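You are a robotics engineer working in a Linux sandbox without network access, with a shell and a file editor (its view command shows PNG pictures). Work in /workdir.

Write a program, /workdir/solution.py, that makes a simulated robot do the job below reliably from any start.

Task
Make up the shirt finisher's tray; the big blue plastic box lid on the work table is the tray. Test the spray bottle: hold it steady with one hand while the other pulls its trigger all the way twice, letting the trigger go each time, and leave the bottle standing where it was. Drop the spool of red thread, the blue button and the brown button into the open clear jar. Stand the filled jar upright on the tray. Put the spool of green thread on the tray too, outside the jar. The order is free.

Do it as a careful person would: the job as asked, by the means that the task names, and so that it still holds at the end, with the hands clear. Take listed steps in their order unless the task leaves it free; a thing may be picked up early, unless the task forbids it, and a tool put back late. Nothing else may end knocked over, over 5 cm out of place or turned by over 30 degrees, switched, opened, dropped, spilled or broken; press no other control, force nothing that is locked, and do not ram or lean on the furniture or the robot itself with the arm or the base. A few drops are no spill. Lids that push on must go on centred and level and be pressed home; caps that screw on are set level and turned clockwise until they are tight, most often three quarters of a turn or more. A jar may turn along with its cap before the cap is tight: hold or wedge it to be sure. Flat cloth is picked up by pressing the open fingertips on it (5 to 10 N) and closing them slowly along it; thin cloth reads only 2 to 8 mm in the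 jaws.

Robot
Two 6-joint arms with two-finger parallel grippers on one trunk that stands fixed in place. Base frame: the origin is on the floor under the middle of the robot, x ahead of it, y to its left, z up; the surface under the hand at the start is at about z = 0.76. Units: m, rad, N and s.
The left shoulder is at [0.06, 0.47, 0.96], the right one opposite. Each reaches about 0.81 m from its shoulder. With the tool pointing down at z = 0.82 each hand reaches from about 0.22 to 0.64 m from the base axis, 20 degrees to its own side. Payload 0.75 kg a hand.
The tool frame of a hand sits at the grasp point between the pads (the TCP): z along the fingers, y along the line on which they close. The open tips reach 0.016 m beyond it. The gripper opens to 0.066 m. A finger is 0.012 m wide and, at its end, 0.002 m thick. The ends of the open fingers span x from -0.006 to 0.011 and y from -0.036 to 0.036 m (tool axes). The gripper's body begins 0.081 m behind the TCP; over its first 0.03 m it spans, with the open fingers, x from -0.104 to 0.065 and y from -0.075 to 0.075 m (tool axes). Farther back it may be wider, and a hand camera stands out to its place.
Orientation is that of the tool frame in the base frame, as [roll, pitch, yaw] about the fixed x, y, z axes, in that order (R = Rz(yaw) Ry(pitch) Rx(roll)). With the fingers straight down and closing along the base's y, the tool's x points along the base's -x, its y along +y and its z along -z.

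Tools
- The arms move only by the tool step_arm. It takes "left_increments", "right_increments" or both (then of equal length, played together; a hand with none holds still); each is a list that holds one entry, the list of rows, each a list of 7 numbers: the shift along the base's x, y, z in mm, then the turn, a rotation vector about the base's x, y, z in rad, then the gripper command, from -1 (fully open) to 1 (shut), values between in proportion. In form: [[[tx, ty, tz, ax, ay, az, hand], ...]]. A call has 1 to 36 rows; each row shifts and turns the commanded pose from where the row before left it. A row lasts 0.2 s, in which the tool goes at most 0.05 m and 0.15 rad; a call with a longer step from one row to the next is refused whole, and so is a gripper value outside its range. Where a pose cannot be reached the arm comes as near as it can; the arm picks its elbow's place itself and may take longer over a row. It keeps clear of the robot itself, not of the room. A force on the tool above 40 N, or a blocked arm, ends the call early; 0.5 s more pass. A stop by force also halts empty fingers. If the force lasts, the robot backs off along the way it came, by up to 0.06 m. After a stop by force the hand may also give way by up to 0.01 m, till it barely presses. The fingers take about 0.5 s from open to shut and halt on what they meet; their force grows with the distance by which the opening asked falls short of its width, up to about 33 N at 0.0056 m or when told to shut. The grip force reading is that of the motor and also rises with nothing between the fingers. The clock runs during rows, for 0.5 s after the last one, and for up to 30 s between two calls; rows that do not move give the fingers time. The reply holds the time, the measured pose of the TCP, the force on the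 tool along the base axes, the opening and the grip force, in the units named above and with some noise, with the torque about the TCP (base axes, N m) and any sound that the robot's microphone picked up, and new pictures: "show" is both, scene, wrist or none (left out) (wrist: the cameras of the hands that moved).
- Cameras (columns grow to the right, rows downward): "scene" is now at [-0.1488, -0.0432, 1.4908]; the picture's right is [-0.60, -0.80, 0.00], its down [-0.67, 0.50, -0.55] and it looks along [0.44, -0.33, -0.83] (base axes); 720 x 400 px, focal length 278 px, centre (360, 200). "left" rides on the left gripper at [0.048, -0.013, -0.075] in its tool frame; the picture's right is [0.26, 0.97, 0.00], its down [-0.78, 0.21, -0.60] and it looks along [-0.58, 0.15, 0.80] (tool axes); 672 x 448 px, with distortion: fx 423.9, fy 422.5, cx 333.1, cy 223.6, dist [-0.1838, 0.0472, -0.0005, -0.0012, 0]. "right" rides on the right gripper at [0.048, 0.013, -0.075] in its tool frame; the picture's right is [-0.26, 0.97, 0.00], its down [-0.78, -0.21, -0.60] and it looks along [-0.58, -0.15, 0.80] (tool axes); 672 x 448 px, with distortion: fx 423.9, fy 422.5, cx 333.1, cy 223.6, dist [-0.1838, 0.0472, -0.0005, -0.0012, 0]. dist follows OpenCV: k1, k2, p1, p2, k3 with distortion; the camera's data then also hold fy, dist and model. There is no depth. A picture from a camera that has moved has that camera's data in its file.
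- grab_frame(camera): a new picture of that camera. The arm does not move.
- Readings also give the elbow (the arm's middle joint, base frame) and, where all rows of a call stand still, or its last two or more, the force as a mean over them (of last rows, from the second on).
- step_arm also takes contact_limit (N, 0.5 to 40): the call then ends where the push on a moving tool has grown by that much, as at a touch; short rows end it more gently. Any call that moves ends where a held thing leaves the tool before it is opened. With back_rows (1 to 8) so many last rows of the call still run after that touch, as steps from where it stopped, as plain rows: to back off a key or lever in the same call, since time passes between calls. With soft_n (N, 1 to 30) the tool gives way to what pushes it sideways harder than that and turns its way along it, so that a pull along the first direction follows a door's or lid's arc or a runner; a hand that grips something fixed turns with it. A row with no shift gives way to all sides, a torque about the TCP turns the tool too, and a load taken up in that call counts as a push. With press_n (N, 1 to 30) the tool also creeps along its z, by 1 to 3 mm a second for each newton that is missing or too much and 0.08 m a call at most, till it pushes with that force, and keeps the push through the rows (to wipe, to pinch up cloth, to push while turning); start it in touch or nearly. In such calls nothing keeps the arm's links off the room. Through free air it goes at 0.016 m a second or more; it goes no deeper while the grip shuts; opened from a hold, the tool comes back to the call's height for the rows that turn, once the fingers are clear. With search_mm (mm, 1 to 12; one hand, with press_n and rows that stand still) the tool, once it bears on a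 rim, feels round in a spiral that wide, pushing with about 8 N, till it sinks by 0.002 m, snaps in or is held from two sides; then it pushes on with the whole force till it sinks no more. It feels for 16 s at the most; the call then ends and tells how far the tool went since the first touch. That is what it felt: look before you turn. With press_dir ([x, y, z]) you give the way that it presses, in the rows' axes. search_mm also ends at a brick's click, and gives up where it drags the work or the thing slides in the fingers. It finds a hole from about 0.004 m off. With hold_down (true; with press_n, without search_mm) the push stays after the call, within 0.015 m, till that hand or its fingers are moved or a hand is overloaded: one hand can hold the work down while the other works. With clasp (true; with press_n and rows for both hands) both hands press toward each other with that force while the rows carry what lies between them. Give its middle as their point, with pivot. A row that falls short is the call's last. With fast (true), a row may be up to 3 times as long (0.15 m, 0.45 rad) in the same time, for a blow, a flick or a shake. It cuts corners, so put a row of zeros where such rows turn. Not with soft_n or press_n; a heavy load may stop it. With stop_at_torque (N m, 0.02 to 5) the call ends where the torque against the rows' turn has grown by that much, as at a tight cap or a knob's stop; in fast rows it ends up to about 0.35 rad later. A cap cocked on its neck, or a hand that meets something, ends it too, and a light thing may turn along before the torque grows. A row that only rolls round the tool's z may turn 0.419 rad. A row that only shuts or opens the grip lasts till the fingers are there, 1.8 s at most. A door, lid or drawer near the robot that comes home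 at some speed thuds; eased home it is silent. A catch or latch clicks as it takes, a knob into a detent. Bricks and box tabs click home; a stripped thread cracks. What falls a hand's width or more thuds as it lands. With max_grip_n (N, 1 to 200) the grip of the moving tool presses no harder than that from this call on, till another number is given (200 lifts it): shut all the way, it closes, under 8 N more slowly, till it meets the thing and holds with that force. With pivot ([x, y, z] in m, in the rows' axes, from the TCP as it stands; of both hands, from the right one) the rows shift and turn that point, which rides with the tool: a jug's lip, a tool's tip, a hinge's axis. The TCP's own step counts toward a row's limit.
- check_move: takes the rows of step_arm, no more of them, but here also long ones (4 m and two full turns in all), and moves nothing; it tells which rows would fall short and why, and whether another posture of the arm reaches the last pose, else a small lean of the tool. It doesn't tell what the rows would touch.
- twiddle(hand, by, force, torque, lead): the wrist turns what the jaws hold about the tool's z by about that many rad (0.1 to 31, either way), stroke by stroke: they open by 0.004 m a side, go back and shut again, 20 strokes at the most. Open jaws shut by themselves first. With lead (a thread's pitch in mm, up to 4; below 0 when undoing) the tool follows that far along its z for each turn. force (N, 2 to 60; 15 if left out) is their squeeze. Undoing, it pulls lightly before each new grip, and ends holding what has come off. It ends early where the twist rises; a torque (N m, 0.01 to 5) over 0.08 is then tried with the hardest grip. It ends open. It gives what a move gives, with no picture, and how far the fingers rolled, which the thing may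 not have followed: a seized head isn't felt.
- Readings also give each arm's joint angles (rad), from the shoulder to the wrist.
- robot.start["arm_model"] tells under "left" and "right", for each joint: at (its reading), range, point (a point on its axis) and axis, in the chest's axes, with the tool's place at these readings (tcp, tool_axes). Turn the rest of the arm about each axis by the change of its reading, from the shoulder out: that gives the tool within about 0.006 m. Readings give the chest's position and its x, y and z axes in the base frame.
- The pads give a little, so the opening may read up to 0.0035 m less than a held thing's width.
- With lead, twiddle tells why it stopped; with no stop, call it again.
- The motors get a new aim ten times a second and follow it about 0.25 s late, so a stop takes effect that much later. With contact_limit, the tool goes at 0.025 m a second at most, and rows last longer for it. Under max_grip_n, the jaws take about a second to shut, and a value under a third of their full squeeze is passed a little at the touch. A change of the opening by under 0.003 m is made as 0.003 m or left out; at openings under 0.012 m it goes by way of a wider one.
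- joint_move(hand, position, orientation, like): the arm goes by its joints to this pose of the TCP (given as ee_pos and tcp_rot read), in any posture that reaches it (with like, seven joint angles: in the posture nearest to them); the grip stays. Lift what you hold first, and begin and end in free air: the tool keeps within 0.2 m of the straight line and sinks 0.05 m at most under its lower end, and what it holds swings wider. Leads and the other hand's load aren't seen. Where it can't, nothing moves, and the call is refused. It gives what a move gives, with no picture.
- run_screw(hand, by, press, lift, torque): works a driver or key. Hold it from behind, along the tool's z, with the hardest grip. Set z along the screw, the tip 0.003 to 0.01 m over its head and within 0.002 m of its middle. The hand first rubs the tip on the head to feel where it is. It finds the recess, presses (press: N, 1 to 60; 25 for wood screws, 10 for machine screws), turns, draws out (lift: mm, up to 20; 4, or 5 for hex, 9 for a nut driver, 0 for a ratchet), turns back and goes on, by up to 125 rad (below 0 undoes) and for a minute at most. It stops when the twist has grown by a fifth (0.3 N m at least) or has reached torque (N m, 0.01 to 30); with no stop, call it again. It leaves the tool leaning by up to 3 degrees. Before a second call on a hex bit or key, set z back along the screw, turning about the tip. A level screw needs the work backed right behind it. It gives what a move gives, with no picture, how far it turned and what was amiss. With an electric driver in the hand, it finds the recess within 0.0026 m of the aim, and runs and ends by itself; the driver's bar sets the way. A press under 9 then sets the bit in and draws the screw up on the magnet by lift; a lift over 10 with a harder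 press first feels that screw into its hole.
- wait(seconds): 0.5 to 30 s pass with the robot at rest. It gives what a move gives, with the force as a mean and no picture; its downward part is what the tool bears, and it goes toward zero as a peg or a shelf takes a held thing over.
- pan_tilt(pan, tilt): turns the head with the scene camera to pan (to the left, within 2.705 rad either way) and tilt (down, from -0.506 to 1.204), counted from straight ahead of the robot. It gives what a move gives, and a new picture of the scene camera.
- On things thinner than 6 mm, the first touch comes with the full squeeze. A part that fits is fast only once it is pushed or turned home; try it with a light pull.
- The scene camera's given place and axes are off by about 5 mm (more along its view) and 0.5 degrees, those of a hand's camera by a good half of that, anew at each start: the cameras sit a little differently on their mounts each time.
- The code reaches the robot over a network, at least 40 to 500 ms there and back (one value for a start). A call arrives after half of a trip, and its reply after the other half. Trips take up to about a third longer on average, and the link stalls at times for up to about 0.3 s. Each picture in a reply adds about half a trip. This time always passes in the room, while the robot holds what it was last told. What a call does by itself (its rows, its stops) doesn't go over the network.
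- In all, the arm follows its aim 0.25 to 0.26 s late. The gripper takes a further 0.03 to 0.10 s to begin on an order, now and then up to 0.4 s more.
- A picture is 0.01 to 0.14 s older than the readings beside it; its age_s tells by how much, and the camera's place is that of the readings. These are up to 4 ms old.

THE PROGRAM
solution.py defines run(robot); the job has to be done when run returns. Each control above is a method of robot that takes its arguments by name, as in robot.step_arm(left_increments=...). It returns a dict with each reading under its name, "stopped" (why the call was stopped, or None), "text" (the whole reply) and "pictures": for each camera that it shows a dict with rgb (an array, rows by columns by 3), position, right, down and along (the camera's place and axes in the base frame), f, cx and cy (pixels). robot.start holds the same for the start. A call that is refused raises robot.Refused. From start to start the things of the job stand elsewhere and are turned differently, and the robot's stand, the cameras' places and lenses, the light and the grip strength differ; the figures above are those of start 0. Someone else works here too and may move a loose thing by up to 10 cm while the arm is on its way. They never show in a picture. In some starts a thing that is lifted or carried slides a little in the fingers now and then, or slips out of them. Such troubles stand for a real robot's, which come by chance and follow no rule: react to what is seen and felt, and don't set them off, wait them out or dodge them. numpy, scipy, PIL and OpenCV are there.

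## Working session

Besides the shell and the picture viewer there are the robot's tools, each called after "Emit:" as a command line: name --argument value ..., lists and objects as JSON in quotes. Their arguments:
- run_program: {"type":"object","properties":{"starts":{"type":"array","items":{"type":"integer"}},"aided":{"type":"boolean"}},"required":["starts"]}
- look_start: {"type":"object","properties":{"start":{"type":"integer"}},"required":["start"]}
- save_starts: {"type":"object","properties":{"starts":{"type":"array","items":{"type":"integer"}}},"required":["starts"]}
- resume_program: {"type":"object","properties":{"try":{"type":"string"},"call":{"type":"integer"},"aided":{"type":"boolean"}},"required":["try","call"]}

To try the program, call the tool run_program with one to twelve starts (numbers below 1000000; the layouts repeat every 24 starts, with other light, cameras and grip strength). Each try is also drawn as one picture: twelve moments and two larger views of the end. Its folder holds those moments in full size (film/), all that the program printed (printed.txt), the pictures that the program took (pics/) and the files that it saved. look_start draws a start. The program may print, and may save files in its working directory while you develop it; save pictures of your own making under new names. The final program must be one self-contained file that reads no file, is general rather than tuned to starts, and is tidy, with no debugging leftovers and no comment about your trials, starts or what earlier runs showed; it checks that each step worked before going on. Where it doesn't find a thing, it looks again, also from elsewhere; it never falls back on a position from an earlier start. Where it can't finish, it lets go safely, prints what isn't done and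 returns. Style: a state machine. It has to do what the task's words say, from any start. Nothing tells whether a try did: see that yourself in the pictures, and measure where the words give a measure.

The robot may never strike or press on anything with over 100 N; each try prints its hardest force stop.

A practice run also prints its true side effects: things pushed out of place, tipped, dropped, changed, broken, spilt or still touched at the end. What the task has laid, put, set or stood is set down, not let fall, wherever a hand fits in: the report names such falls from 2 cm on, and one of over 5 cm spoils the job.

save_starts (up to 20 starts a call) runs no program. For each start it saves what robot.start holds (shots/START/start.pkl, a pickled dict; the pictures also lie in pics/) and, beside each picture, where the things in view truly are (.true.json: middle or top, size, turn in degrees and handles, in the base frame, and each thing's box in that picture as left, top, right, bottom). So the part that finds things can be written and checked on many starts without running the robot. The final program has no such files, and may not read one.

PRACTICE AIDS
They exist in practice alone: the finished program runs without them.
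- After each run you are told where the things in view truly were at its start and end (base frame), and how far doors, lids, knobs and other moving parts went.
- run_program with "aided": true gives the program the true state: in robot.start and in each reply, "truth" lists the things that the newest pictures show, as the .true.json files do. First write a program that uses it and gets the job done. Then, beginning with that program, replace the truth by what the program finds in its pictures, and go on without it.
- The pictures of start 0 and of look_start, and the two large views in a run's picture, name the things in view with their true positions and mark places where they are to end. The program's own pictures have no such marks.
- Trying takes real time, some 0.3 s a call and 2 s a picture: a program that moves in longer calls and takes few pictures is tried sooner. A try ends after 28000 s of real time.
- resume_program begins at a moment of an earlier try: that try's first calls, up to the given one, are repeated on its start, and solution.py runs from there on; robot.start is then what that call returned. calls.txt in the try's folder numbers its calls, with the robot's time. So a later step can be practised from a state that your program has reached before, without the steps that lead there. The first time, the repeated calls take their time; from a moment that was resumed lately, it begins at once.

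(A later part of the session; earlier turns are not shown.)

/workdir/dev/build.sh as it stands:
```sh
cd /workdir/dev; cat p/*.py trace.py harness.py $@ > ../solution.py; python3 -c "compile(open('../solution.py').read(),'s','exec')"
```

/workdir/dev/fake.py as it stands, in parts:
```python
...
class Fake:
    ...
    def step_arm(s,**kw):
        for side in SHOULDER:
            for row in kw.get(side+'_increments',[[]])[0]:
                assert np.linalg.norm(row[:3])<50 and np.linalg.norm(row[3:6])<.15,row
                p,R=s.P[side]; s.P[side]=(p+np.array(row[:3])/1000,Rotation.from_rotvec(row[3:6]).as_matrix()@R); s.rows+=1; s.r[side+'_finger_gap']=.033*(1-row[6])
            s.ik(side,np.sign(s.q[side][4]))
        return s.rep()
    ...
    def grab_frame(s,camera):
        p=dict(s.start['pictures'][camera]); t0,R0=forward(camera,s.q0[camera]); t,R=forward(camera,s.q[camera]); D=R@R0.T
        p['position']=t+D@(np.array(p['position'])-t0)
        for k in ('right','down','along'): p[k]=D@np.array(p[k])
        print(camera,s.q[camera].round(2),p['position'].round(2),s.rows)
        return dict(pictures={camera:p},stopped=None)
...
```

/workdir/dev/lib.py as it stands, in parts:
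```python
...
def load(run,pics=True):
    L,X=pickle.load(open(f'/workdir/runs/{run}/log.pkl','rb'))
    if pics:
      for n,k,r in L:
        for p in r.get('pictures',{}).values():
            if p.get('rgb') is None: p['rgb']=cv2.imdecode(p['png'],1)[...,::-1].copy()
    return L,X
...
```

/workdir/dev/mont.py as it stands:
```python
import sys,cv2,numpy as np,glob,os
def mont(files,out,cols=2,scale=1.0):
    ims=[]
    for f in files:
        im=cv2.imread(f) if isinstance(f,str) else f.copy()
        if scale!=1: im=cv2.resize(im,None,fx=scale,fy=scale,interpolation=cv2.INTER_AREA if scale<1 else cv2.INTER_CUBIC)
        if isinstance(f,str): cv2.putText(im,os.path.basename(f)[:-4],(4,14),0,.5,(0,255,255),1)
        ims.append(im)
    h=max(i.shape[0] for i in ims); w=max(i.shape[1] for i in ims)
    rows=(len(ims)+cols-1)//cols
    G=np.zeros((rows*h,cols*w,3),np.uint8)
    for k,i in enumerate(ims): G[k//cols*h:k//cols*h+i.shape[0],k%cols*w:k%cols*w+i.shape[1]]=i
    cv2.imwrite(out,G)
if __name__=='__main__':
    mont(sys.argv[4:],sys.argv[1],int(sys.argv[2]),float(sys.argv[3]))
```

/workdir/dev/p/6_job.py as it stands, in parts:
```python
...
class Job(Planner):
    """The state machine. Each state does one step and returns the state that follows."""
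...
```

View /workdir/runs/008_start0/film.png

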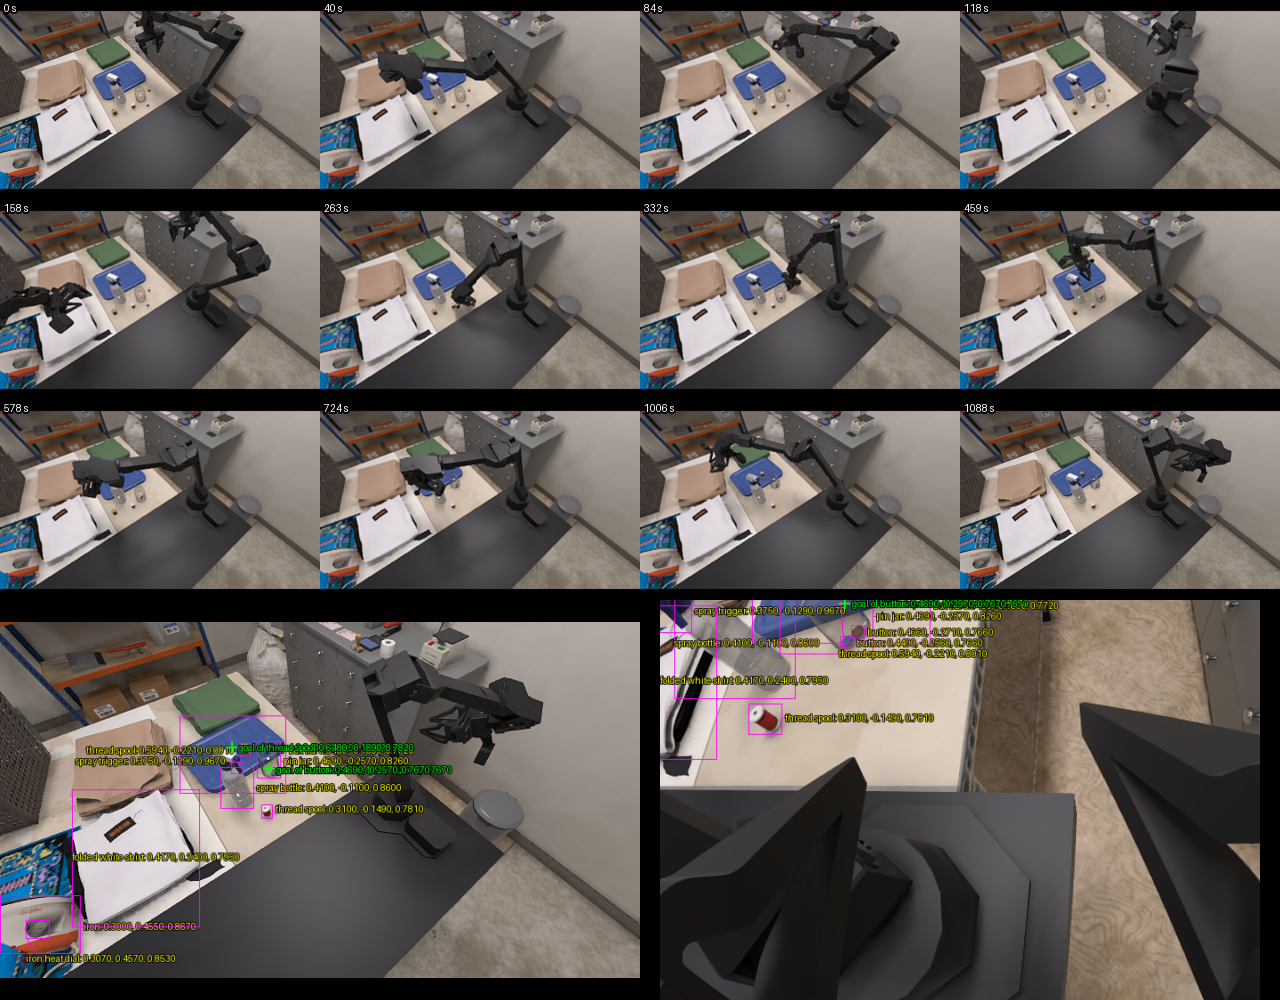

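```bash
cd /workdir && sed 's/np.float64//g' runs/008_start0/printed.txt | cut -c1-170 | head -130
```

```text
52 seek tray (array([ 599. , -196.4,  760. ]), -1, False, (1.95), (0.49))
52 seek bottle (array([ 410.7, -113.2,  760. ]), 208, False, (1.42), (0.57))
52 seek jar (array([ 335.5, -228.3,  760. ]), 0, False, (1.47), (0.0))
52 seek red spool (array([ 309.8, -151.6,  760. ]), 0, False, (1.77), (0.38))
52 seek green spool (array([342.6, -30. , 760. ]), 0, False, (1.66), (0.55))
52 seek blue button (array([ 260.7, -235.4,  760. ]), 0, False, (2.34), (0.68))
52 seek brown button (array([ 361.9, -316.1,  760. ]), 0, False, (2.07), (0.32))
52 {'tray': [598.1, -197.5], 'bottle': [410.2, -114.6], 'jar': [334.9, -229.5], 'red spool': [309.2, -152.9], 'green spool': [341.9, -31.2], 'blue button': [260.0, -236.8
[-1.61 -0.01 -0.08  2.2   1.64  1.09] [ 6.2 -3.3 -6.2]
[-0.02  0.05  0.06 -1.93 -2.22 -2.05] [ 1.8 -2.2  0. ]
55 confirm bottle r sh1.00 e1.88 c0.53 [-1.6 -0.2]
55 confirm jar r sh1.00 e1.48 c0.00 [-0.2 -0.8]
55 confirm red spool r sh0.61 e1.22 c0.00 [-0.2  0.4]
55 confirm green spool r sh1.00 e1.60 c0.49 [-0.2 -0.6]
55 confirm blue button r sh1.00 e1.43 c0.39 [0.2 0.2]
55 confirm brown button r sh1.00 e1.67 c0.45 [0.2 0. ]
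57 confirm red spool r sh1.00 e1.49 c0.28 [-0.4  1.8]
57 hold ('blue button', 'right', -60, 24, array([ 1.16,  0.29,  2.04, -0.38,  1.1 ,  2.43])) 2.4
61 confirm blue button r sh1.00 e1.97 c0.54 [-0.6  1.5]
63 confirm blue button r sh1.00 e1.73 c0.45 [-0.3  0. ]
66 at err [-0.   0.4  0.2] F [-0.53  1.78  6.04] gap 0.04
67 shut err [-1.6 -1.  -0. ] F [-3.58 -0.99 11.26] gap 0.0207
71 confirm jar r sh0.73 e1.30 c0.00 [-0.1  1.8]
73 at err [ 0.5 -1.1 -0.4] F [1.7 1.1 5.8] gap 0.0207
81 seek blue button None
83 seek blue button None
85 seek blue button None
87 confirm bottle r sh0.88 e1.49 c0.67 [-0.8  0.2]
87 confirm jar r sh0.93 e1.50 c0.00 [ 0.6 -1. ]
87 confirm red spool r sh1.00 e1.31 c0.15 [ 1.  -1.6]
87 confirm green spool r sh1.00 e1.64 c0.55 [0.6 0.6]
87 confirm brown button r sh1.00 e1.83 c0.63 [0.6 0.2]
87 hold ('brown button', 'right', -75, -16, array([0.23, 0.19, 2.15, 0.38, 0.85, 1.28])) 3.51
91 confirm brown button r sh1.00 e2.11 c0.30 [-0.6  0.4]
93 confirm brown button r sh1.00 e1.95 c0.53 [0.1 0.3]
98 at err [1.2 0.4 2.3] F [ 7.61  1.82 -2.71] gap 0.0398
99 STOPPED stopped in row 1 (right hand): the held thing left the tool; the commanded pose is now the measured one
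brown button: the right arm stopped in row 1 (right hand): the held thing left the tool; the commanded pose is now the measured one
108 confirm bottle r sh0.97 e1.82 c0.51 [ 1.  -0.2]
108 confirm jar r sh1.00 e1.40 c0.00 [-0. -1.]
108 confirm red spool r sh0.83 e1.38 c0.00 [-0.4  0. ]
108 confirm green spool r sh1.00 e1.57 c0.48 [-0.4 -0.4]
108 confirm brown button r sh1.00 e1.59 c0.42 [6.6 3.7]
110 confirm red spool r sh1.00 e1.61 c0.25 [-0.8  1.6]
110 hold ('brown button', 'right', -30, -24, array([0.24, 0.45, 1.78, 0.3 , 1.24, 0.61])) 3.43
114 confirm brown button r sh1.00 e2.09 c0.40 [ 0.5 -0.2]
119 confirm brown button r sh1.00 e2.07 c0.47 [0.2 0.1]
124 at err [-0.8  0.7  1. ] F [-0.33 -0.82  4.33] gap 0.0391
125 shut err [-1.2  1.7  0.9] F [ 0.34 -0.37  6.65] gap 0.0207
130 confirm jar r sh0.66 e1.39 c0.00 [-0.4  2. ]
135 at err [ 0.  -0.1 -0.3] F [2.  2.2 4.8] gap 0.0207
143 seek brown button (array([ 343.9, -247.1,  760. ]), 0, False, (1.03), (0.23))
145 confirm bottle r sh1.00 e1.53 c0.83 [ 0.4 -0.4]
145 confirm jar r sh1.00 e1.46 c0.00 [ 0.2 -1.8]
145 confirm red spool r sh1.00 e1.25 c0.26 [ 1.4 -1. ]
145 confirm green spool r sh1.00 e1.71 c0.55 [0.2 0.2]
145 hold ('red spool', 'right', 120, -32, array([ 1.2 ,  0.61,  1.49, -0.43,  1.43, -0.75])) 3.36
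149 confirm red spool r sh1.00 e1.58 c0.02 [0.1 1. ]
red spool: it is no longer where it was
154 confirm bottle r sh1.00 e1.57 c0.55 [-0.2  1.2]
154 confirm jar r sh0.97 e1.55 c0.00 [0.9 0.4]
154 confirm red spool r sh1.00 e1.36 c0.08 [-0.4 -0.4]
154 confirm green spool r sh1.00 e1.39 c0.51 [0.4 0.2]
157 confirm red spool r sh1.00 e1.33 c0.32 [-0.2  1. ]
157 hold ('red spool', 'right', 120, -32, array([ 1.2 ,  0.61,  1.48, -0.43,  1.43, -0.75])) 3.41
162 confirm red spool r sh1.00 e1.58 c0.02 [0.3 0.3]
red spool: it is no longer where it was
167 confirm bottle r sh0.95 e1.64 c0.34 [0.6 1.6]
167 confirm jar r sh1.00 e1.67 c0.00 [-0.6  1.6]
167 confirm red spool r sh1.00 e1.51 c0.17 [-1.  -1.1]
167 confirm green spool r sh1.00 e1.30 c0.62 [-0.4  0.6]
167 hold ('red spool', 'right', 120, -32, array([ 1.2 ,  0.61,  1.49, -0.43,  1.43, -0.75])) 3.41
171 confirm red spool r sh1.00 e1.57 c0.04 [1.4 1.1]
red spool: it is no longer where it was
176 confirm bottle r sh1.00 e1.43 c0.59 [ 0.  -2.5]
176 confirm jar r sh1.00 e1.55 c0.00 [ 0.8 -1.6]
176 confirm red spool r sh1.00 e1.43 c0.00 [1.6 0.4]
176 confirm green spool r sh1.00 e1.48 c0.57 [ 0.8 -0.6]
178 confirm red spool r sh1.00 e1.32 c0.14 [ 1.  -0.2]
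178 hold ('red spool', 'right', 120, -32, array([ 1.2 ,  0.61,  1.49, -0.43,  1.43, -0.75])) 3.42
182 confirm red spool r sh1.00 e1.46 c0.03 [0.7 1.6]
red spool: it is no longer where it was
187 confirm bottle r sh0.98 e1.85 c0.30 [-0.8  1.8]
187 confirm jar r sh1.00 e1.58 c0.00 [-1.2  0.8]
187 confirm red spool r sh1.00 e1.45 c0.00 [-1.  -0.8]
187 confirm green spool r sh1.00 e1.42 c0.56 [-1.   0.2]
189 confirm red spool r sh1.00 e1.50 c0.31 [-0.8  1. ]
189 hold ('red spool', 'right', 120, -32, array([ 1.2 ,  0.61,  1.49, -0.43,  1.43, -0.75])) 3.38
193 confirm red spool r sh1.00 e1.53 c0.03 [1.3 0.4]
red spool: it is no longer where it was
197 confirm bottle r sh0.87 e1.21 c0.46 [0.6 1. ]
197 confirm jar r sh1.00 e1.66 c0.00 [0.2 1.2]
197 confirm red spool r sh1.00 e1.51 c0.35 [-0.4 -1. ]
197 confirm green spool r sh1.00 e1.53 c0.50 [0.2 0.8]
197 hold ('red spool', 'right', 120, -32, array([ 1.2 ,  0.61,  1.49, -0.43,  1.43, -0.75])) 3.42
200 confirm red spool r sh1.00 e1.64 c0.02 [1.7 1.2]
red spool: it is no longer where it was
204 confirm bottle r sh0.96 e1.73 c0.43 [ 0.2 -0.2]
204 confirm jar r sh1.00 e1.66 c0.00 [-0.2 -0.4]
204 confirm red spool r sh1.00 e1.63 c0.28 [-0.2  0. ]
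204 confirm green spool r sh1.00 e1.46 c0.62 [ 0.  -0.2]
204 hold ('green spool', 'right', -180, -8, array([ 1.07,  0.61,  1.33, -0.14,  1.13, -2.02])) 3.36
207 confirm green spool r sh1.00 e1.40 c0.59 [1.3 1.1]
209 confirm green spool r sh1.00 e1.35 c0.44 [0.1 0. ]
210 at err [ 0.8 -0.8  0.2] F [-0.9  1.3  4.5] gap 0.0513
211 shut err [ 1.  -1.2 -2.8] F [0.46 2.15 4.82] gap 0.0225
green spool: no free route for the right arm
green spool: no free route for the right arm
218 at err [ 0.6  0.6 -2.7] F [2.57 2.16 5.41] gap 0.0225
227 confirm bottle r sh1.00 e1.81 c0.37 [-0.4 -1.6]
227 confirm jar r sh1.00 e1.50 c0.00 [ 0.6 -2.1]
227 confirm red spool r sh1.00 e1.43 c0.00 [ 1.7 -1.6]
227 confirm green spool r sh1.00 e1.75 c0.17 [-1.   0.2]
229 confirm red spool r sh1.00 e1.45 c0.15 [0.6 0.4]
229 hold ('jar', 'right', -30, -16, array([0.53, 0.19, 1.72, 0.25, 1.38, 0.98])) 3.24
233 confirm jar r sh0.96 e1.68 c0.00 [-0.4  1.2]
235 confirm jar r sh1.00 e1.42 c0.00 [0.3 0. ]
236 at err [ 0.3  0.1 -0.1] F [ 1.6 -0.2  6.4] gap 0.0655
237 shut err [-0.5  1.3 -1.5] F [4.17 1.46 7.76] gap 0.0465
240 STOPPED stopped in row 16 (right hand): the held thing left the tool; the commanded pose is now the measured one
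jar: the right arm stopped in row 16 (right hand): the held thing left the tool; the commanded pose is now the measured one
249 confirm bottle r sh1.00 e1.50 c0.54 [ 1.7 -0.6]
249 confirm jar r sh1.00 e0.20 c0.00 [-10.    3.1]
249 confirm red spool r sh1.00 e1.35 c0.49 [-2.5  1.9]
249 confirm green spool r sh1.00 e0.27 c0.00 [ 8.7 -8.5]
252 confirm jar r sh1.00 e0.07 c0.00 [8.  8.1]
252 seek jar None
252 confirm green spool r sh1.00 e0.17 c0.00 [5.4 8.5]
252 seek green spool (array([ 592.2, -227.7,  780. ]), 0, False, (1.84), (0.17))
254 confirm jar r sh1.00 e0.17 c0.00 [0.4 2.5]
```

```bash
cd /workdir && cat > dev/rl.py <<'EOF'
import sys; sys.path.insert(0,'/workdir/dev')
from lib import *
run=sys.argv[1]; a,b=int(sys.argv[2]),int(sys.argv[3]); side=sys.argv[4] if len(sys.argv)>4 else 'right'
names=sys.argv[5].split(',') if len(sys.argv)>5 else []
L,X=load(run,False)
for i in range(a,b+1):
    n,k,r=L[i]
    o={x:y for x,y in k.items() if 'increments' not in x and x not in('like','orientation','position')}
    rows=[np.array(k[x][0]) for x in k if 'increments' in x]
    s=f"{i} {n[:4]} {o} "+(f"{[x[0] for x in k if 'increments' in x]} n={len(rows[0])} d={rows[0][:,:3].sum(0).round(1)} g={rows[0][-1,6]:.2f}" if rows else '')
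    if side+'_ee_pos' in r: s+=f" t={r['t']:.1f} p={(np.array(r[side+'_ee_pos'])*1000).round(1)} F={r[side+'_ft_force']} gap={r[side+'_finger_gap']} gf={r[side+'_grasp_force']}"
    for t in r.get('truth',[]):
        if t['name'] in names: s+=f"\n      {t['name']} {t['centre']} { {k:v for k,v in t.items() if k not in ('name','centre','box','size')} }"
    if r.get('stopped'): s+=' STOP '+r['stopped'][:80]
    if 'sound' in r.get('text','').lower() or 'heard' in r.get('text','').lower(): s+=' SOUND '+str([l for l in r['text'].split('\n') if 'sound' in l.lower() or 'heard' in l.lower()])
    print(s)
EOF
python3 dev/rl.py 008_start0 233 246 right 'pin jar,box lid'; python3 dev/rl.py 008_start0 94 101 right; python3 - <<'EOF'
import sys; sys.path.insert(0,'/workdir/dev')
from lib import *
L,X=load('008_start0',False)
print(L[240][2]['text']); print(L[240][2].keys()); print(np.array(L[240][1]['right_increments'][0])[:,:3].cumsum(0).round(1).T)
EOF
```

```text
233 grab {'camera': 'right'} 
      pin jar [0.337, -0.226, 0.826] {'yaw': -86.0, 'tilt': 0, 'foot_top_z': [0.76, 0.892]}
      box lid [0.6, -0.19, 0.772] {'yaw': -90.0, 'tilt': 0, 'foot_top_z': [0.76, 0.783]}
234 step {'contact_limit': 22.0} ['r'] n=9 d=[-12.2   8.9 -40.2] g=-1.00 t=668.8 p=[ 346.8 -230.8  907.6] F=[2.1, -0.4, 7.1] gap=0.0655 gf=0.2
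      pin jar [0.337, -0.226, 0.826] {'yaw': -86.0, 'tilt': 0, 'foot_top_z': [0.76, 0.892]}
      box lid [0.6, -0.19, 0.772] {'yaw': -90.0, 'tilt': 0, 'foot_top_z': [0.76, 0.783]}
235 grab {'camera': 'right'} 
      pin jar [0.337, -0.226, 0.826] {'yaw': -86.0, 'tilt': 0, 'foot_top_z': [0.76, 0.892]}
      box lid [0.6, -0.19, 0.772] {'yaw': -90.0, 'tilt': 0, 'foot_top_z': [0.76, 0.783]}
236 step {'contact_limit': 22.0} ['r'] n=7 d=[ -6.6   3.8 -26.8] g=-1.00 t=671.9 p=[ 340.9 -227.7  881. ] F=[1.6, -0.2, 6.4] gap=0.0655 gf=0.2
      pin jar [0.337, -0.226, 0.826] {'yaw': -86.0, 'tilt': 0, 'foot_top_z': [0.76, 0.892]}
      box lid [0.6, -0.19, 0.772] {'yaw': -90.0, 'tilt': 0, 'foot_top_z': [0.76, 0.783]}
237 step {'max_grip_n': 28} ['r'] n=8 d=[0. 0. 0.] g=1.00 t=675.0 p=[ 339.9 -226.7  879.4] F=[5.3, 1.9, 8.3] gap=0.0465 gf=26.1
      pin jar [0.337, -0.226, 0.826] {'yaw': -86.0, 'tilt': 0, 'foot_top_z': [0.76, 0.892]}
      box lid [0.6, -0.19, 0.772] {'yaw': -90.0, 'tilt': 0, 'foot_top_z': [0.76, 0.783]}
238 step {} ['r'] n=8 d=[ 4.   1.2 48.2] g=1.00 t=677.5 p=[ 341.2 -226.9  911.8] F=[0.8, 0.5, -10.5] gap=0.0458 gf=24.1
      pin jar [0.335, -0.225, 0.836] {'yaw': -82.0, 'tilt': 2, 'foot_top_z': [0.768, 0.903]}
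      box lid [0.6, -0.19, 0.772] {'yaw': -90.0, 'tilt': 0, 'foot_top_z': [0.76, 0.783]}
239 step {} ['r'] n=2 d=[-0.4 -0.4  3.1] g=1.00 t=678.8 p=[ 341.2 -227.   914.8] F=[0.3, 0.0, -10.7] gap=0.0458 gf=23.3
      pin jar [0.334, -0.225, 0.839] {'yaw': -81.0, 'tilt': 2, 'foot_top_z': [0.771, 0.906]}
      box lid [0.6, -0.19, 0.772] {'yaw': -90.0, 'tilt': 0, 'foot_top_z': [0.76, 0.783]}
240 step {} ['r'] n=22 d=[220.3 -77.7  -4.6] g=1.00 t=683.5 p=[ 520.9 -290.   919.7] F=[3.2, 0.8, 1.0] gap=0.0 gf=3.0
      pin jar [0.469, -0.257, 0.826] {'yaw': -130.0, 'tilt': 0, 'foot_top_z': [0.76, 0.892]}
      box lid [0.648, -0.189, 0.772] {'yaw': -84.0, 'tilt': 0, 'foot_top_z': [0.76, 0.783]} STOP stopped in row 16 (right hand): the held thing left the tool; the commanded pose
241 step {} ['r'] n=1 d=[0. 0. 0.] g=0.83 t=684.7 p=[ 520.7 -288.9  920. ] F=[6.9, 1.2, 3.8] gap=0.006 gf=0.0
      pin jar [0.469, -0.257, 0.826] {'yaw': -130.0, 'tilt': 0, 'foot_top_z': [0.76, 0.892]}
      box lid [0.648, -0.189, 0.772] {'yaw': -84.0, 'tilt': 0, 'foot_top_z': [0.76, 0.783]}
242 step {} ['r'] n=1 d=[0. 0. 0.] g=0.67 t=685.8 p=[ 520.9 -289.8  919.7] F=[3.5, 0.8, 1.5] gap=0.011 gf=0.1
      pin jar [0.469, -0.257, 0.826] {'yaw': -130.0, 'tilt': 0, 'foot_top_z': [0.76, 0.892]}
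      box lid [0.648, -0.189, 0.772] {'yaw': -84.0, 'tilt': 0, 'foot_top_z': [0.76, 0.783]}
243 step {} ['r'] n=1 d=[0. 0. 0.] g=0.50 t=687.1 p=[ 520.3 -290.   919.7] F=[-7.1, -2.3, -2.4] gap=0.0161 gf=0.1
      pin jar [0.469, -0.257, 0.826] {'yaw': -130.0, 'tilt': 0, 'foot_top_z': [0.76, 0.892]}
      box lid [0.648, -0.189, 0.772] {'yaw': -84.0, 'tilt': 0, 'foot_top_z': [0.76, 0.783]}
244 step {} ['r'] n=1 d=[0. 0. 0.] g=0.33 t=688.5 p=[ 521.6 -289.7  919.9] F=[10.5, 1.9, 3.6] gap=0.0221 gf=0.1
      pin jar [0.469, -0.257, 0.826] {'yaw': -130.0, 'tilt': 0, 'foot_top_z': [0.76, 0.892]}
      box lid [0.648, -0.189, 0.772] {'yaw': -84.0, 'tilt': 0, 'foot_top_z': [0.76, 0.783]}
245 step {} ['r'] n=10 d=[ -1.6 -20.3  85.8] g=0.33 t=691.4 p=[ 520.2 -307.1  989.6] F=[0.9, 1.1, -8.7] gap=0.0221 gf=0.1
      pin jar [0.469, -0.257, 0.826] {'yaw': -130.0, 'tilt': 0, 'foot_top_z': [0.76, 0.892]}
      box lid [0.648, -0.189, 0.772] {'yaw': -84.0, 'tilt': 0, 'foot_top_z': [0.76, 0.783]}
246 step {} ['r'] n=1 d=[0. 0. 0.] g=-1.00 t=692.7 p=[ 520.6 -307.7  992.9] F=[-2.6, 1.0, -8.2] gap=0.066 gf=0.0
      pin jar [0.469, -0.257, 0.826] {'yaw': -130.0, 'tilt': 0, 'foot_top_z': [0.76, 0.892]}
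      box lid [0.648, -0.189, 0.772] {'yaw': -84.0, 'tilt': 0, 'foot_top_z': [0.76, 0.783]}
94 step {'contact_limit': 22.0} ['r'] n=5 d=[ -2.2   7.9 -19.8] g=-0.21 t=320.7 p=[ 365.7 -320.   781.4] F=[3.9, -0.6, 6.2] gap=0.0398 gf=0.1
95 step {'contact_limit': 22.0} ['r'] n=2 d=[-0.  0. -3.] g=-0.21 t=322.0 p=[ 365.3 -319.7  777.7] F=[3.5, -0.2, 6.5] gap=0.0398 gf=0.0
96 step {} ['r'] n=2 d=[1.3 1.2 4.4] g=-0.21 t=323.4 p=[ 365.1 -318.6  777.9] F=[5.8, 2.2, 2.4] gap=0.0398 gf=0.2
97 step {} ['r'] n=2 d=[1.1 0.2 4.4] g=-0.21 t=324.6 p=[ 363.1 -319.6  776.6] F=[9.6, 1.9, -6.8] gap=0.0398 gf=0.0
98 step {'press_n': 1.5, 'press_dir': [0, 0, -1]} ['r'] n=8 d=[0. 0. 0.] g=-0.21 t=327.2 p=[ 365.2 -318.6  776.8] F=[3.4, 0.3, 1.1] gap=0.0398 gf=0.1
99 step {'max_grip_n': 12} ['r'] n=8 d=[0. 0. 0.] g=1.00 t=330.7 p=[ 365.5 -317.5  778. ] F=[5.0, 2.9, 0.6] gap=0.0 gf=25.3 STOP stopped in row 1 (right hand): the held thing left the tool; the commanded pose 
100 step {} ['r'] n=1 d=[0. 0. 0.] g=0.83 t=332.3 p=[ 365.2 -318.2  778. ] F=[-5.3, -1.5, -0.6] gap=0.006 gf=0.0
101 step {} ['r'] n=1 d=[0. 0. 0.] g=0.67 t=333.6 p=[ 365.7 -317.7  777.9] F=[4.3, 1.0, 1.1] gap=0.011 gf=0.1
t: 683.5
left_ee_pos: [0.2908, 0.5001, 1.1336]
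left_tcp_rot: [3.096, 0.25, -3.075]
left_ft_force: [0.5, -0.7, -0.4]
left_moment: [0.06, -0.08, 0.0]
left_finger_gap: 0.066
left_grasp_force: 0.0
left_joint angles: [-0.096, -0.55, 0.0, 1.85, -0.038, 1.59, -0.031]
left_elbow: [-0.046, 0.4599, 1.2468]
right_ee_pos: [0.5209, -0.29, 0.9197]
right_tcp_rot: [3.089, -0.243, 1.687]
right_ft_force: [3.2, 0.8, 1.0]
right_moment: [0.02, 0.13, 0.07]
right_finger_gap: 0.0
right_grasp_force: 3.0
right_joint angles: [0.279, 0.466, 0.0, 1.403, 0.25, 1.19, 1.656]
right_elbow: [0.2411, -0.4179, 1.2008]
right joints allow a turn about the tool's z of: [1.396, -4.712]
chest position: [0.0, -0.0002, 0.96]
chest axes: [[1.0, 0.0, 0.0], [0.0, 1.0, 0.0], [0.0, 0.0, 1.0]]
head pan, tilt: [-0.639, 0.984]
stopped in row 16 (right hand): the held thing left the tool; the commanded pose is now the measured one
dict_keys(['stopped', 'text', 't', 'left_ee_pos', 'left_tcp_rot', 'left_ft_force', 'left_moment', 'left_finger_gap', 'left_grasp_force', 'left_joint angles', 'left_elbow', 'right_ee_pos', 'right_tcp_rot', 'right_ft_force', 'right_moment', 'right_finger_gap', 'right_grasp_force', 'right_joint angles', 'right_elbow', "right joints allow a turn about the tool's z of", 'chest position', 'chest axes', 'head pan, tilt', 'stopped in row 16 (right hand)', 'truth', 'pictures'])
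[[  4.7   9.1  14.8  21.8  30.   40.1  51.8  65.2  80.   95.7 111.9 128.1 143.8 158.6 172.1 183.9 193.6 201.3 207.4 212.2 216.5 220.3]
 [ -2.9  -3.6  -5.1  -7.2 -10.2 -13.7 -17.8 -22.5 -27.7 -33.1 -38.7 -44.3 -49.7 -55.1 -60.3 -64.5 -68.  -70.8 -73.1 -75.  -76.4 -77.7]
 [ -9.5  -9.3  -9.3  -9.2  -9.1  -8.9  -8.7  -8.4  -8.1  -7.8  -7.4  -7.   -6.6  -6.2  -6.   -5.7  -5.4  -5.1  -5.   -4.8  -4.7  -4.6]]
```

```bash
cd /workdir && python3 dev/rl.py 008_start0 209 222 right 'thread spool' | grep -v "0.31, -0.149"; python3 dev/rl.py 008_start0 63 77 right button | grep -v "0.365, -0.313"
```

```text
209 grab {'camera': 'right'} 
      thread spool [0.341, -0.027, 0.781] {'yaw': 89.0, 'tilt': 0, 'foot_top_z': [0.76, 0.803]}
210 step {'contact_limit': 22.0} ['r'] n=7 d=[  3.9   0.5 -27.6] g=-0.58 t=592.9 p=[335.2 -20.4 795.4] F=[-0.9, 1.3, 4.5] gap=0.0513 gf=0.0
      thread spool [0.341, -0.027, 0.781] {'yaw': 89.0, 'tilt': 0, 'foot_top_z': [0.76, 0.803]}
211 step {'max_grip_n': 15} ['r'] n=8 d=[0. 0. 0.] g=1.00 t=596.8 p=[336.  -21.  792.4] F=[3.2, 7.8, 5.5] gap=0.0225 gf=12.4
      thread spool [0.341, -0.028, 0.782] {'yaw': 89.0, 'tilt': 0, 'foot_top_z': [0.76, 0.803]}
212 step {} ['r'] n=8 d=[ 2.5  5.8 56.4] g=1.00 t=599.3 p=[336.1 -20.9 825.2] F=[-1.1, 0.2, -8.3] gap=0.0225 gf=12.6
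      thread spool [0.341, -0.028, 0.814] {'yaw': 89.0, 'tilt': 0, 'foot_top_z': [0.793, 0.836]}
213 step {} ['r'] n=2 d=[-3.5 -1.1 -0.4] g=1.00 t=600.6 p=[336.6 -20.6 828.7] F=[11.7, 18.0, -4.2] gap=0.0225 gf=12.1
      thread spool [0.342, -0.027, 0.818] {'yaw': 89.0, 'tilt': 0, 'foot_top_z': [0.796, 0.839]}
214 step {} ['r'] n=17 d=[-129.7 -132.1   96. ] g=1.00 t=617.6 p=[ 209.8 -147.   938.2] F=[5.3, 14.4, -2.3] gap=0.0225 gf=12.6
      thread spool [0.213, -0.155, 0.927] {'yaw': 72.0, 'tilt': 0, 'foot_top_z': [0.905, 0.949]}
215 step {} ['r'] n=14 d=[ 137.1 -112.3   13.3] g=1.00 t=621.3 p=[ 342.9 -260.5  959.6] F=[-10.4, -7.5, -4.0] gap=0.0225 gf=13.0
      thread spool [0.344, -0.266, 0.948] {'yaw': 59.0, 'tilt': 1, 'foot_top_z': [0.926, 0.969]}
216 step {} ['r'] n=19 d=[ 199.7   47.6 -122.4] g=1.00 t=626.1 p=[ 539.1 -212.1  833.3] F=[-16.7, -9.2, 0.6] gap=0.0225 gf=11.7
      thread spool [0.542, -0.217, 0.822] {'yaw': 73.0, 'tilt': 1, 'foot_top_z': [0.8, 0.843]}
217 step {'contact_limit': 22.0} ['r'] n=4 d=[ -2.3  -1.6 -14.3] g=1.00 t=627.9 p=[ 540.1 -212.6  823.3] F=[2.5, 3.6, 5.7] gap=0.0225 gf=12.8
      thread spool [0.543, -0.218, 0.811] {'yaw': 74.0, 'tilt': 1, 'foot_top_z': [0.79, 0.833]}
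218 step {'press_n': 1.5, 'press_dir': [0, 0, -1]} ['r'] n=8 d=[0. 0. 0.] g=1.00 t=630.4 p=[ 539.8 -212.4  812.7] F=[2.4, 2.6, 5.9] gap=0.0225 gf=12.5
      thread spool [0.543, -0.218, 0.801] {'yaw': 74.0, 'tilt': 1, 'foot_top_z': [0.779, 0.823]}
219 step {} ['r'] n=1 d=[ 0. -0.  0.] g=0.15 t=632.0 p=[ 540.2 -213.1  812.5] F=[2.1, 1.9, 4.3] gap=0.0276 gf=0.1
      thread spool [0.543, -0.218, 0.801] {'yaw': 74.0, 'tilt': 0, 'foot_top_z': [0.779, 0.822]}
220 step {} ['r'] n=1 d=[0. 0. 0.] g=-0.02 t=633.1 p=[ 539.9 -212.8  812.3] F=[1.5, 1.4, 5.5] gap=0.0336 gf=0.1
      thread spool [0.543, -0.218, 0.801] {'yaw': 74.0, 'tilt': 0, 'foot_top_z': [0.779, 0.822]}
221 step {} ['r'] n=1 d=[0. 0. 0.] g=-0.18 t=634.4 p=[ 540.1 -213.2  811.6] F=[2.5, 2.4, 5.7] gap=0.0386 gf=0.1
      thread spool [0.543, -0.218, 0.801] {'yaw': 74.0, 'tilt': 0, 'foot_top_z': [0.779, 0.822]}
222 step {} ['r'] n=1 d=[0. 0. 0.] g=-0.35 t=635.7 p=[ 539.9 -213.   811.5] F=[-2.9, -1.0, 5.1] gap=0.0446 gf=0.0
      thread spool [0.543, -0.218, 0.801] {'yaw': 74.0, 'tilt': 0, 'foot_top_z': [0.779, 0.822]}
63 grab {'camera': 'right'} 
      button [0.262, -0.234, 0.762] {'yaw': -87.0, 'tilt': 0, 'foot_top_z': [0.76, 0.764]}
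64 step {'contact_limit': 22.0} ['r'] n=5 d=[  5.2  -9.6 -18.7] g=-0.21 t=251.2 p=[ 257.9 -223.2  785.8] F=[-1.0, 3.5, 6.1] gap=0.04 gf=0.1
      button [0.262, -0.234, 0.762] {'yaw': -87.0, 'tilt': 0, 'foot_top_z': [0.76, 0.764]}
65 step {'contact_limit': 22.0} ['r'] n=2 d=[-0.1  0.  -3. ] g=-0.21 t=252.6 p=[ 258.6 -223.7  781.8] F=[0.3, 2.9, 5.8] gap=0.04 gf=0.3
      button [0.262, -0.234, 0.762] {'yaw': -87.0, 'tilt': 0, 'foot_top_z': [0.76, 0.764]}
66 step {'press_n': 1.5, 'press_dir': [0, 0, -1]} ['r'] n=8 d=[0. 0. 0.] g=-0.21 t=254.9 p=[ 258.4 -223.9  778. ] F=[-1.0, 1.1, 6.7] gap=0.04 gf=0.2
      button [0.262, -0.234, 0.762] {'yaw': -87.0, 'tilt': 0, 'foot_top_z': [0.76, 0.764]}
67 step {'max_grip_n': 12} ['r'] n=8 d=[0. 0. 0.] g=1.00 t=260.4 p=[ 257.1 -225.3  777.8] F=[-5.0, -2.6, 9.9] gap=0.0207 gf=9.5
      button [0.26, -0.236, 0.762] {'yaw': -86.0, 'tilt': 0, 'foot_top_z': [0.76, 0.764]}
68 step {} ['r'] n=8 d=[ 3.5  6.6 45.6] g=1.00 t=262.9 p=[ 259.3 -223.4  811.4] F=[-0.9, -1.2, -9.1] gap=0.0207 gf=9.8
      button [0.261, -0.234, 0.795] {'yaw': -86.0, 'tilt': 1, 'foot_top_z': [0.793, 0.797]}
69 step {} ['r'] n=13 d=[ -1.9  73.1 138.9] g=1.00 t=266.5 p=[ 260.  -146.6  946.4] F=[-0.4, 1.3, -8.6] gap=0.0207 gf=9.8
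      button [0.259, -0.143, 0.932] {'yaw': -91.0, 'tilt': 36, 'foot_top_z': [0.923, 0.941]}
70 step {} ['r'] n=8 d=[ 80.9 -85.7  -2.2] g=1.00 t=269.0 p=[ 339.6 -231.4  956.2] F=[-10.7, -7.6, -3.2] gap=0.0207 gf=9.9
      button [0.337, -0.23, 0.941] {'yaw': -104.0, 'tilt': 24, 'foot_top_z': [0.933, 0.948]}
71 grab {'camera': 'right'} 
      button [0.337, -0.23, 0.941] {'yaw': -104.0, 'tilt': 24, 'foot_top_z': [0.933, 0.948]}
72 step {} ['r'] n=5 d=[ -3.8   1.9 -24.3] g=1.00 t=271.6 p=[ 338.9 -228.5  936. ] F=[0.7, 0.8, 5.9] gap=0.0207 gf=9.9
      button [0.337, -0.228, 0.92] {'yaw': -104.0, 'tilt': 24, 'foot_top_z': [0.913, 0.928]}
73 step {'contact_limit': 22.0} ['r'] n=5 d=[ -0.2   0.2 -20. ] g=1.00 t=273.5 p=[ 338.4 -228.8  915.7] F=[1.7, 1.1, 5.8] gap=0.0207 gf=10.4
      button [0.336, -0.228, 0.9] {'yaw': -104.0, 'tilt': 24, 'foot_top_z': [0.893, 0.908]}
74 step {} ['r'] n=1 d=[0. 0. 0.] g=0.27 t=275.1 p=[ 338.5 -228.6  914.9] F=[1.1, 1.6, 5.5] gap=0.0237 gf=0.1
      button [0.336, -0.227, 0.766] {'yaw': -101.0, 'tilt': 0, 'foot_top_z': [0.764, 0.768]}
75 step {} ['r'] n=1 d=[0. 0. 0.] g=0.16 t=276.8 p=[ 337.7 -229.2  913.6] F=[2.4, 1.5, 5.9] gap=0.0278 gf=0.1
      button [0.336, -0.227, 0.766] {'yaw': -101.0, 'tilt': 0, 'foot_top_z': [0.764, 0.768]}
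76 step {} ['r'] n=1 d=[0. 0. 0.] g=0.05 t=278.4 p=[ 337.7 -229.2  913.6] F=[1.2, 2.4, 5.0] gap=0.0308 gf=0.1
      button [0.336, -0.227, 0.766] {'yaw': -101.0, 'tilt': 0, 'foot_top_z': [0.764, 0.768]}
77 step {} ['r'] n=1 d=[0. 0. 0.] g=-0.05 t=279.5 p=[ 337.7 -229.2  913.6] F=[2.6, 1.5, 4.8] gap=0.0347 gf=0.1
      button [0.336, -0.227, 0.766] {'yaw': -101.0, 'tilt': 0, 'foot_top_z': [0.764, 0.768]}
```

```bash
cd /workdir && cat > solution.py <<'EOF'
import numpy as np
def run(robot):
    def st(d,g,n=1,**k):
        r=robot.step_arm(right_increments=[[[0,0,d/n,0,0,0,g]]*n],**k)
        j=[t for t in r['truth'] if t['name']=='pin jar']
        print(d,g,r['t'],np.round(np.array(r['right_ee_pos'])*1000,1),r['right_ft_force'][2],r['right_finger_gap'],r['right_grasp_force'],j and (j[0]['centre'],j[0]['tilt'],j[0]['yaw']),r['stopped'])
        return r
    robot.grab_frame(camera='right')
    for k in range(4):
        if k==0:
            for _ in range(6): st(8,1,2)
        else: st(48,1,8)
        robot.grab_frame(camera='right')
        st(-48,1,12,contact_limit=20)
        r=st(0,-1,3)
        st(879.4-1000*r['right_ee_pos'][2],-1,5)
        st(0,1,8,max_grip_n=28)
EOF
```

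```text
(no output)
```

Emit:
resume_program --try "008_start0" --call 237 --aided true

```text
start 0: the program ran to its end; ended at 734 s after 30 calls; force stops 0; side effects: pin jar is still touched; picture: runs/009_start0/film.png
truly, at the start (base frame, m): spray bottle middle [0.41, -0.11, 0.86], turned -180.0 degrees; spray trigger middle [0.375, -0.129, 0.967], turned to -0.0 degrees (shut 0.0, open 20.0); thread spool middle [0.31, -0.149, 0.781], turned -165.0 degrees; pin jar middle [0.337, -0.226, 0.826], turned -86.0 degrees; button middle [0.262, -0.234, 0.762], turned -87.0 degrees; button middle [0.365, -0.313, 0.762], turned -10.0 degrees; box lid middle [0.6, -0.19, 0.772], turned -90.0 degrees; thread spool middle [0.341, -0.027, 0.781], turned 89.0 degrees; iron heat dial middle [0.307, 0.457, 0.853], turned to 0.0 degrees (shut 0.0, open 270.0); iron middle [0.3, 0.455, 0.867], turned -166.0 degrees; spray head middle [0.398, -0.114, 0.892], turned 180.0 degrees; folded white shirt middle [0.417, 0.24, 0.795], its own corners (two of the hem, then the upper outer ends) [[0.584, 0.267, 0.792], [0.581, 0.212, 0.793], [0.52, 0.257, 0.791], [0.516, 0.214, 0.796]], the middle of its top edge [0.606, 0.237, 0.789], 26% lying open; hang tag middle [0.516, 0.254, 0.803], its own corners [[0.55, 0.219, 0.8], [0.528, 0.301, 0.8], [0.483, 0.289, 0.803], [0.505, 0.207, 0.803]], 100% lying open; stiff black shirt middle [0.458, 0.26, 0.779], turned -87.0 degrees; tag string middle [0.541, 0.197, 0.802]
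truly, at the end (base frame, m): spray bottle middle [0.41, -0.11, 0.86], turned -180.0 degrees; spray trigger middle [0.375, -0.129, 0.967], turned to -0.0 degrees (shut 0.0, open 20.0); thread spool middle [0.31, -0.149, 0.781], turned -165.0 degrees; pin jar middle [0.34, -0.225, 0.826], turned -81.0 degrees; button middle [0.338, -0.224, 0.766], turned -98.0 degrees; button middle [0.351, -0.242, 0.766], turned -43.0 degrees; box lid middle [0.6, -0.19, 0.772], turned -90.0 degrees; thread spool middle [0.543, -0.218, 0.801], turned 74.0 degrees; spray head middle [0.398, -0.114, 0.892], turned 180.0 degrees; iron heat dial middle [0.307, 0.457, 0.853], turned to 0.0 degrees (shut 0.0, open 270.0); iron middle [0.3, 0.455, 0.867], turned -166.0 degrees; cloth offcut middle [0.249, 0.097, 0.761], its own corners [[0.234, 0.126, 0.76], [0.227, 0.043, 0.76], [0.269, 0.057, 0.761], [0.264, 0.157, 0.761]], 100% lying open; folded white shirt middle [0.417, 0.24, 0.795], its own corners (two of the hem, then the upper outer ends) [[0.584, 0.267, 0.792], [0.581, 0.212, 0.793], [0.52, 0.257, 0.791], [0.516, 0.214, 0.796]], the middle of its top edge [0.606, 0.237, 0.789], 26% lying open
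truly, parts that move: spray trigger turns from 0 (shut) to 20 (open) degrees: -0 at the start, -0 to -0 on the way, -0 at the end; iron heat dial turns from 0 (shut) to 270 (open) degrees: 0 at the start, 0 to 0 on the way, 0 at the end
8 1 676.9 [ 337.1 -228.2  880. ] -4.7 0.0465 26.0 ([0.333, -0.228, 0.827], 1, -86.0) None
8 1 678.2 [ 337.6 -228.6  884.2] -5.6 0.0465 25.4 ([0.333, -0.229, 0.831], 1, -86.0) None
8 1 679.5 [ 336.3 -229.4  887.7] -9.6 0.0465 25.1 ([0.331, -0.23, 0.834], 2, -86.0) None
8 1 680.8 [ 335.6 -229.7  895.7] -9.3 0.0462 24.6 ([0.331, -0.23, 0.827], 1, -82.0) None
8 1 682.1 [ 336.4 -229.3  904.1] -8.5 0.046 26.1 ([0.331, -0.23, 0.836], 1, -82.0) None
8 1 683.4 [ 337.8 -228.5  912.3] -9.2 0.046 26.1 ([0.332, -0.229, 0.844], 1, -82.0) None
-48 1 687.2 [ 343.1 -226.5  894.6] 0.2 0.046 26.7 ([0.34, -0.226, 0.826], 1, -82.0) stopped in row 11 (right hand): the force on the tool changed by as much as was asked; the commanded pose now lies on the row's line, as far along as the tool got
0 -1 688.9 [ 341.5 -227.4  894.8] 0.0 0.066 0.1 ([0.34, -0.226, 0.826], 0, -82.0) None
-15.400000000000091 -1 690.8 [ 344.5 -226.   885.5] 5.6 0.066 0.0 ([0.34, -0.226, 0.826], 0, -82.0) None
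0 1 693.9 [ 343.9 -225.7  884.7] 3.6 0.046 25.9 ([0.341, -0.225, 0.826], 0, -82.0) None
48 1 696.5 [ 340.1 -227.5  917. ] -9.5 0.046 26.1 ([0.334, -0.228, 0.859], 3, -82.0) None
-48 1 700.4 [ 343.4 -225.8  885.2] 6.1 0.046 25.8 ([0.34, -0.226, 0.827], 1, -82.0) None
0 -1 702.1 [ 343.5 -225.6  884.6] 5.4 0.066 0.0 ([0.34, -0.226, 0.826], 0, -82.0) None
-5.2000000000000455 -1 704.1 [ 343.4 -226.   880.1] 6.1 0.066 0.1 ([0.34, -0.226, 0.826], 0, -82.0) None
0 1 707.2 [ 343.1 -226.1  878.7] 5.8 0.046 25.3 ([0.34, -0.225, 0.826], 0, -82.0) None
48 1 709.7 [ 340.3 -227.2  912. ] -9.8 0.046 26.0 ([0.335, -0.227, 0.86], 2, -82.0) None
-48 1 713.6 [ 342.8 -226.4  880.8] 5.6 0.046 25.3 ([0.34, -0.226, 0.828], 0, -82.0) None
0 -1 715.3 [ 343.  -226.3  880.1] 5.8 0.066 0.0 ([0.34, -0.225, 0.826], 0, -82.0) None
-0.7000000000000455 -1 717.2 [ 343.1 -226.2  880.1] 5.9 0.066 0.1 ([0.34, -0.225, 0.826], 0, -82.0) None
0 1 720.3 [ 342.8 -226.3  879.1] 4.2 0.046 26.0 ([0.34, -0.225, 0.826], 0, -82.0) None
48 1 722.8 [ 339.1 -228.   910.3] -11.0 0.046 25.4 ([0.334, -0.228, 0.858], 2, -81.0) None
-48 1 726.8 [ 343.2 -226.1  880.7] 5.3 0.046 25.5 ([0.34, -0.225, 0.827], 0, -82.0) None
0 -1 728.5 [ 343.2 -226.1  879. ] 1.5 0.066 0.1 ([0.34, -0.225, 0.826], 0, -82.0) None
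0.39999999999997726 -1 730.4 [ 342.7 -226.3  878.3] 2.9 0.066 0.1 ([0.34, -0.225, 0.826], 0, -82.0) None
0 1 733.9 [ 342.7 -226.3  878.3] 2.5 0.046 26.1 ([0.34, -0.225, 0.826], 0, -81.0) None
```

```bash
cd /workdir && cat > dev/only_spray.py <<'EOF'

Job.open_steps = lambda self: ["spray test"] * (self.pulls < 2) + ["bottle"] * (self.bottle_home is not None)
EOF
sed -i 's/^    if what == .confirm.:/    np.set_printoptions(legacy="1.25")\n    if what == "confirm":/' dev/trace.py && sh dev/build.sh only_spray.py
```

```text
(no output)
```

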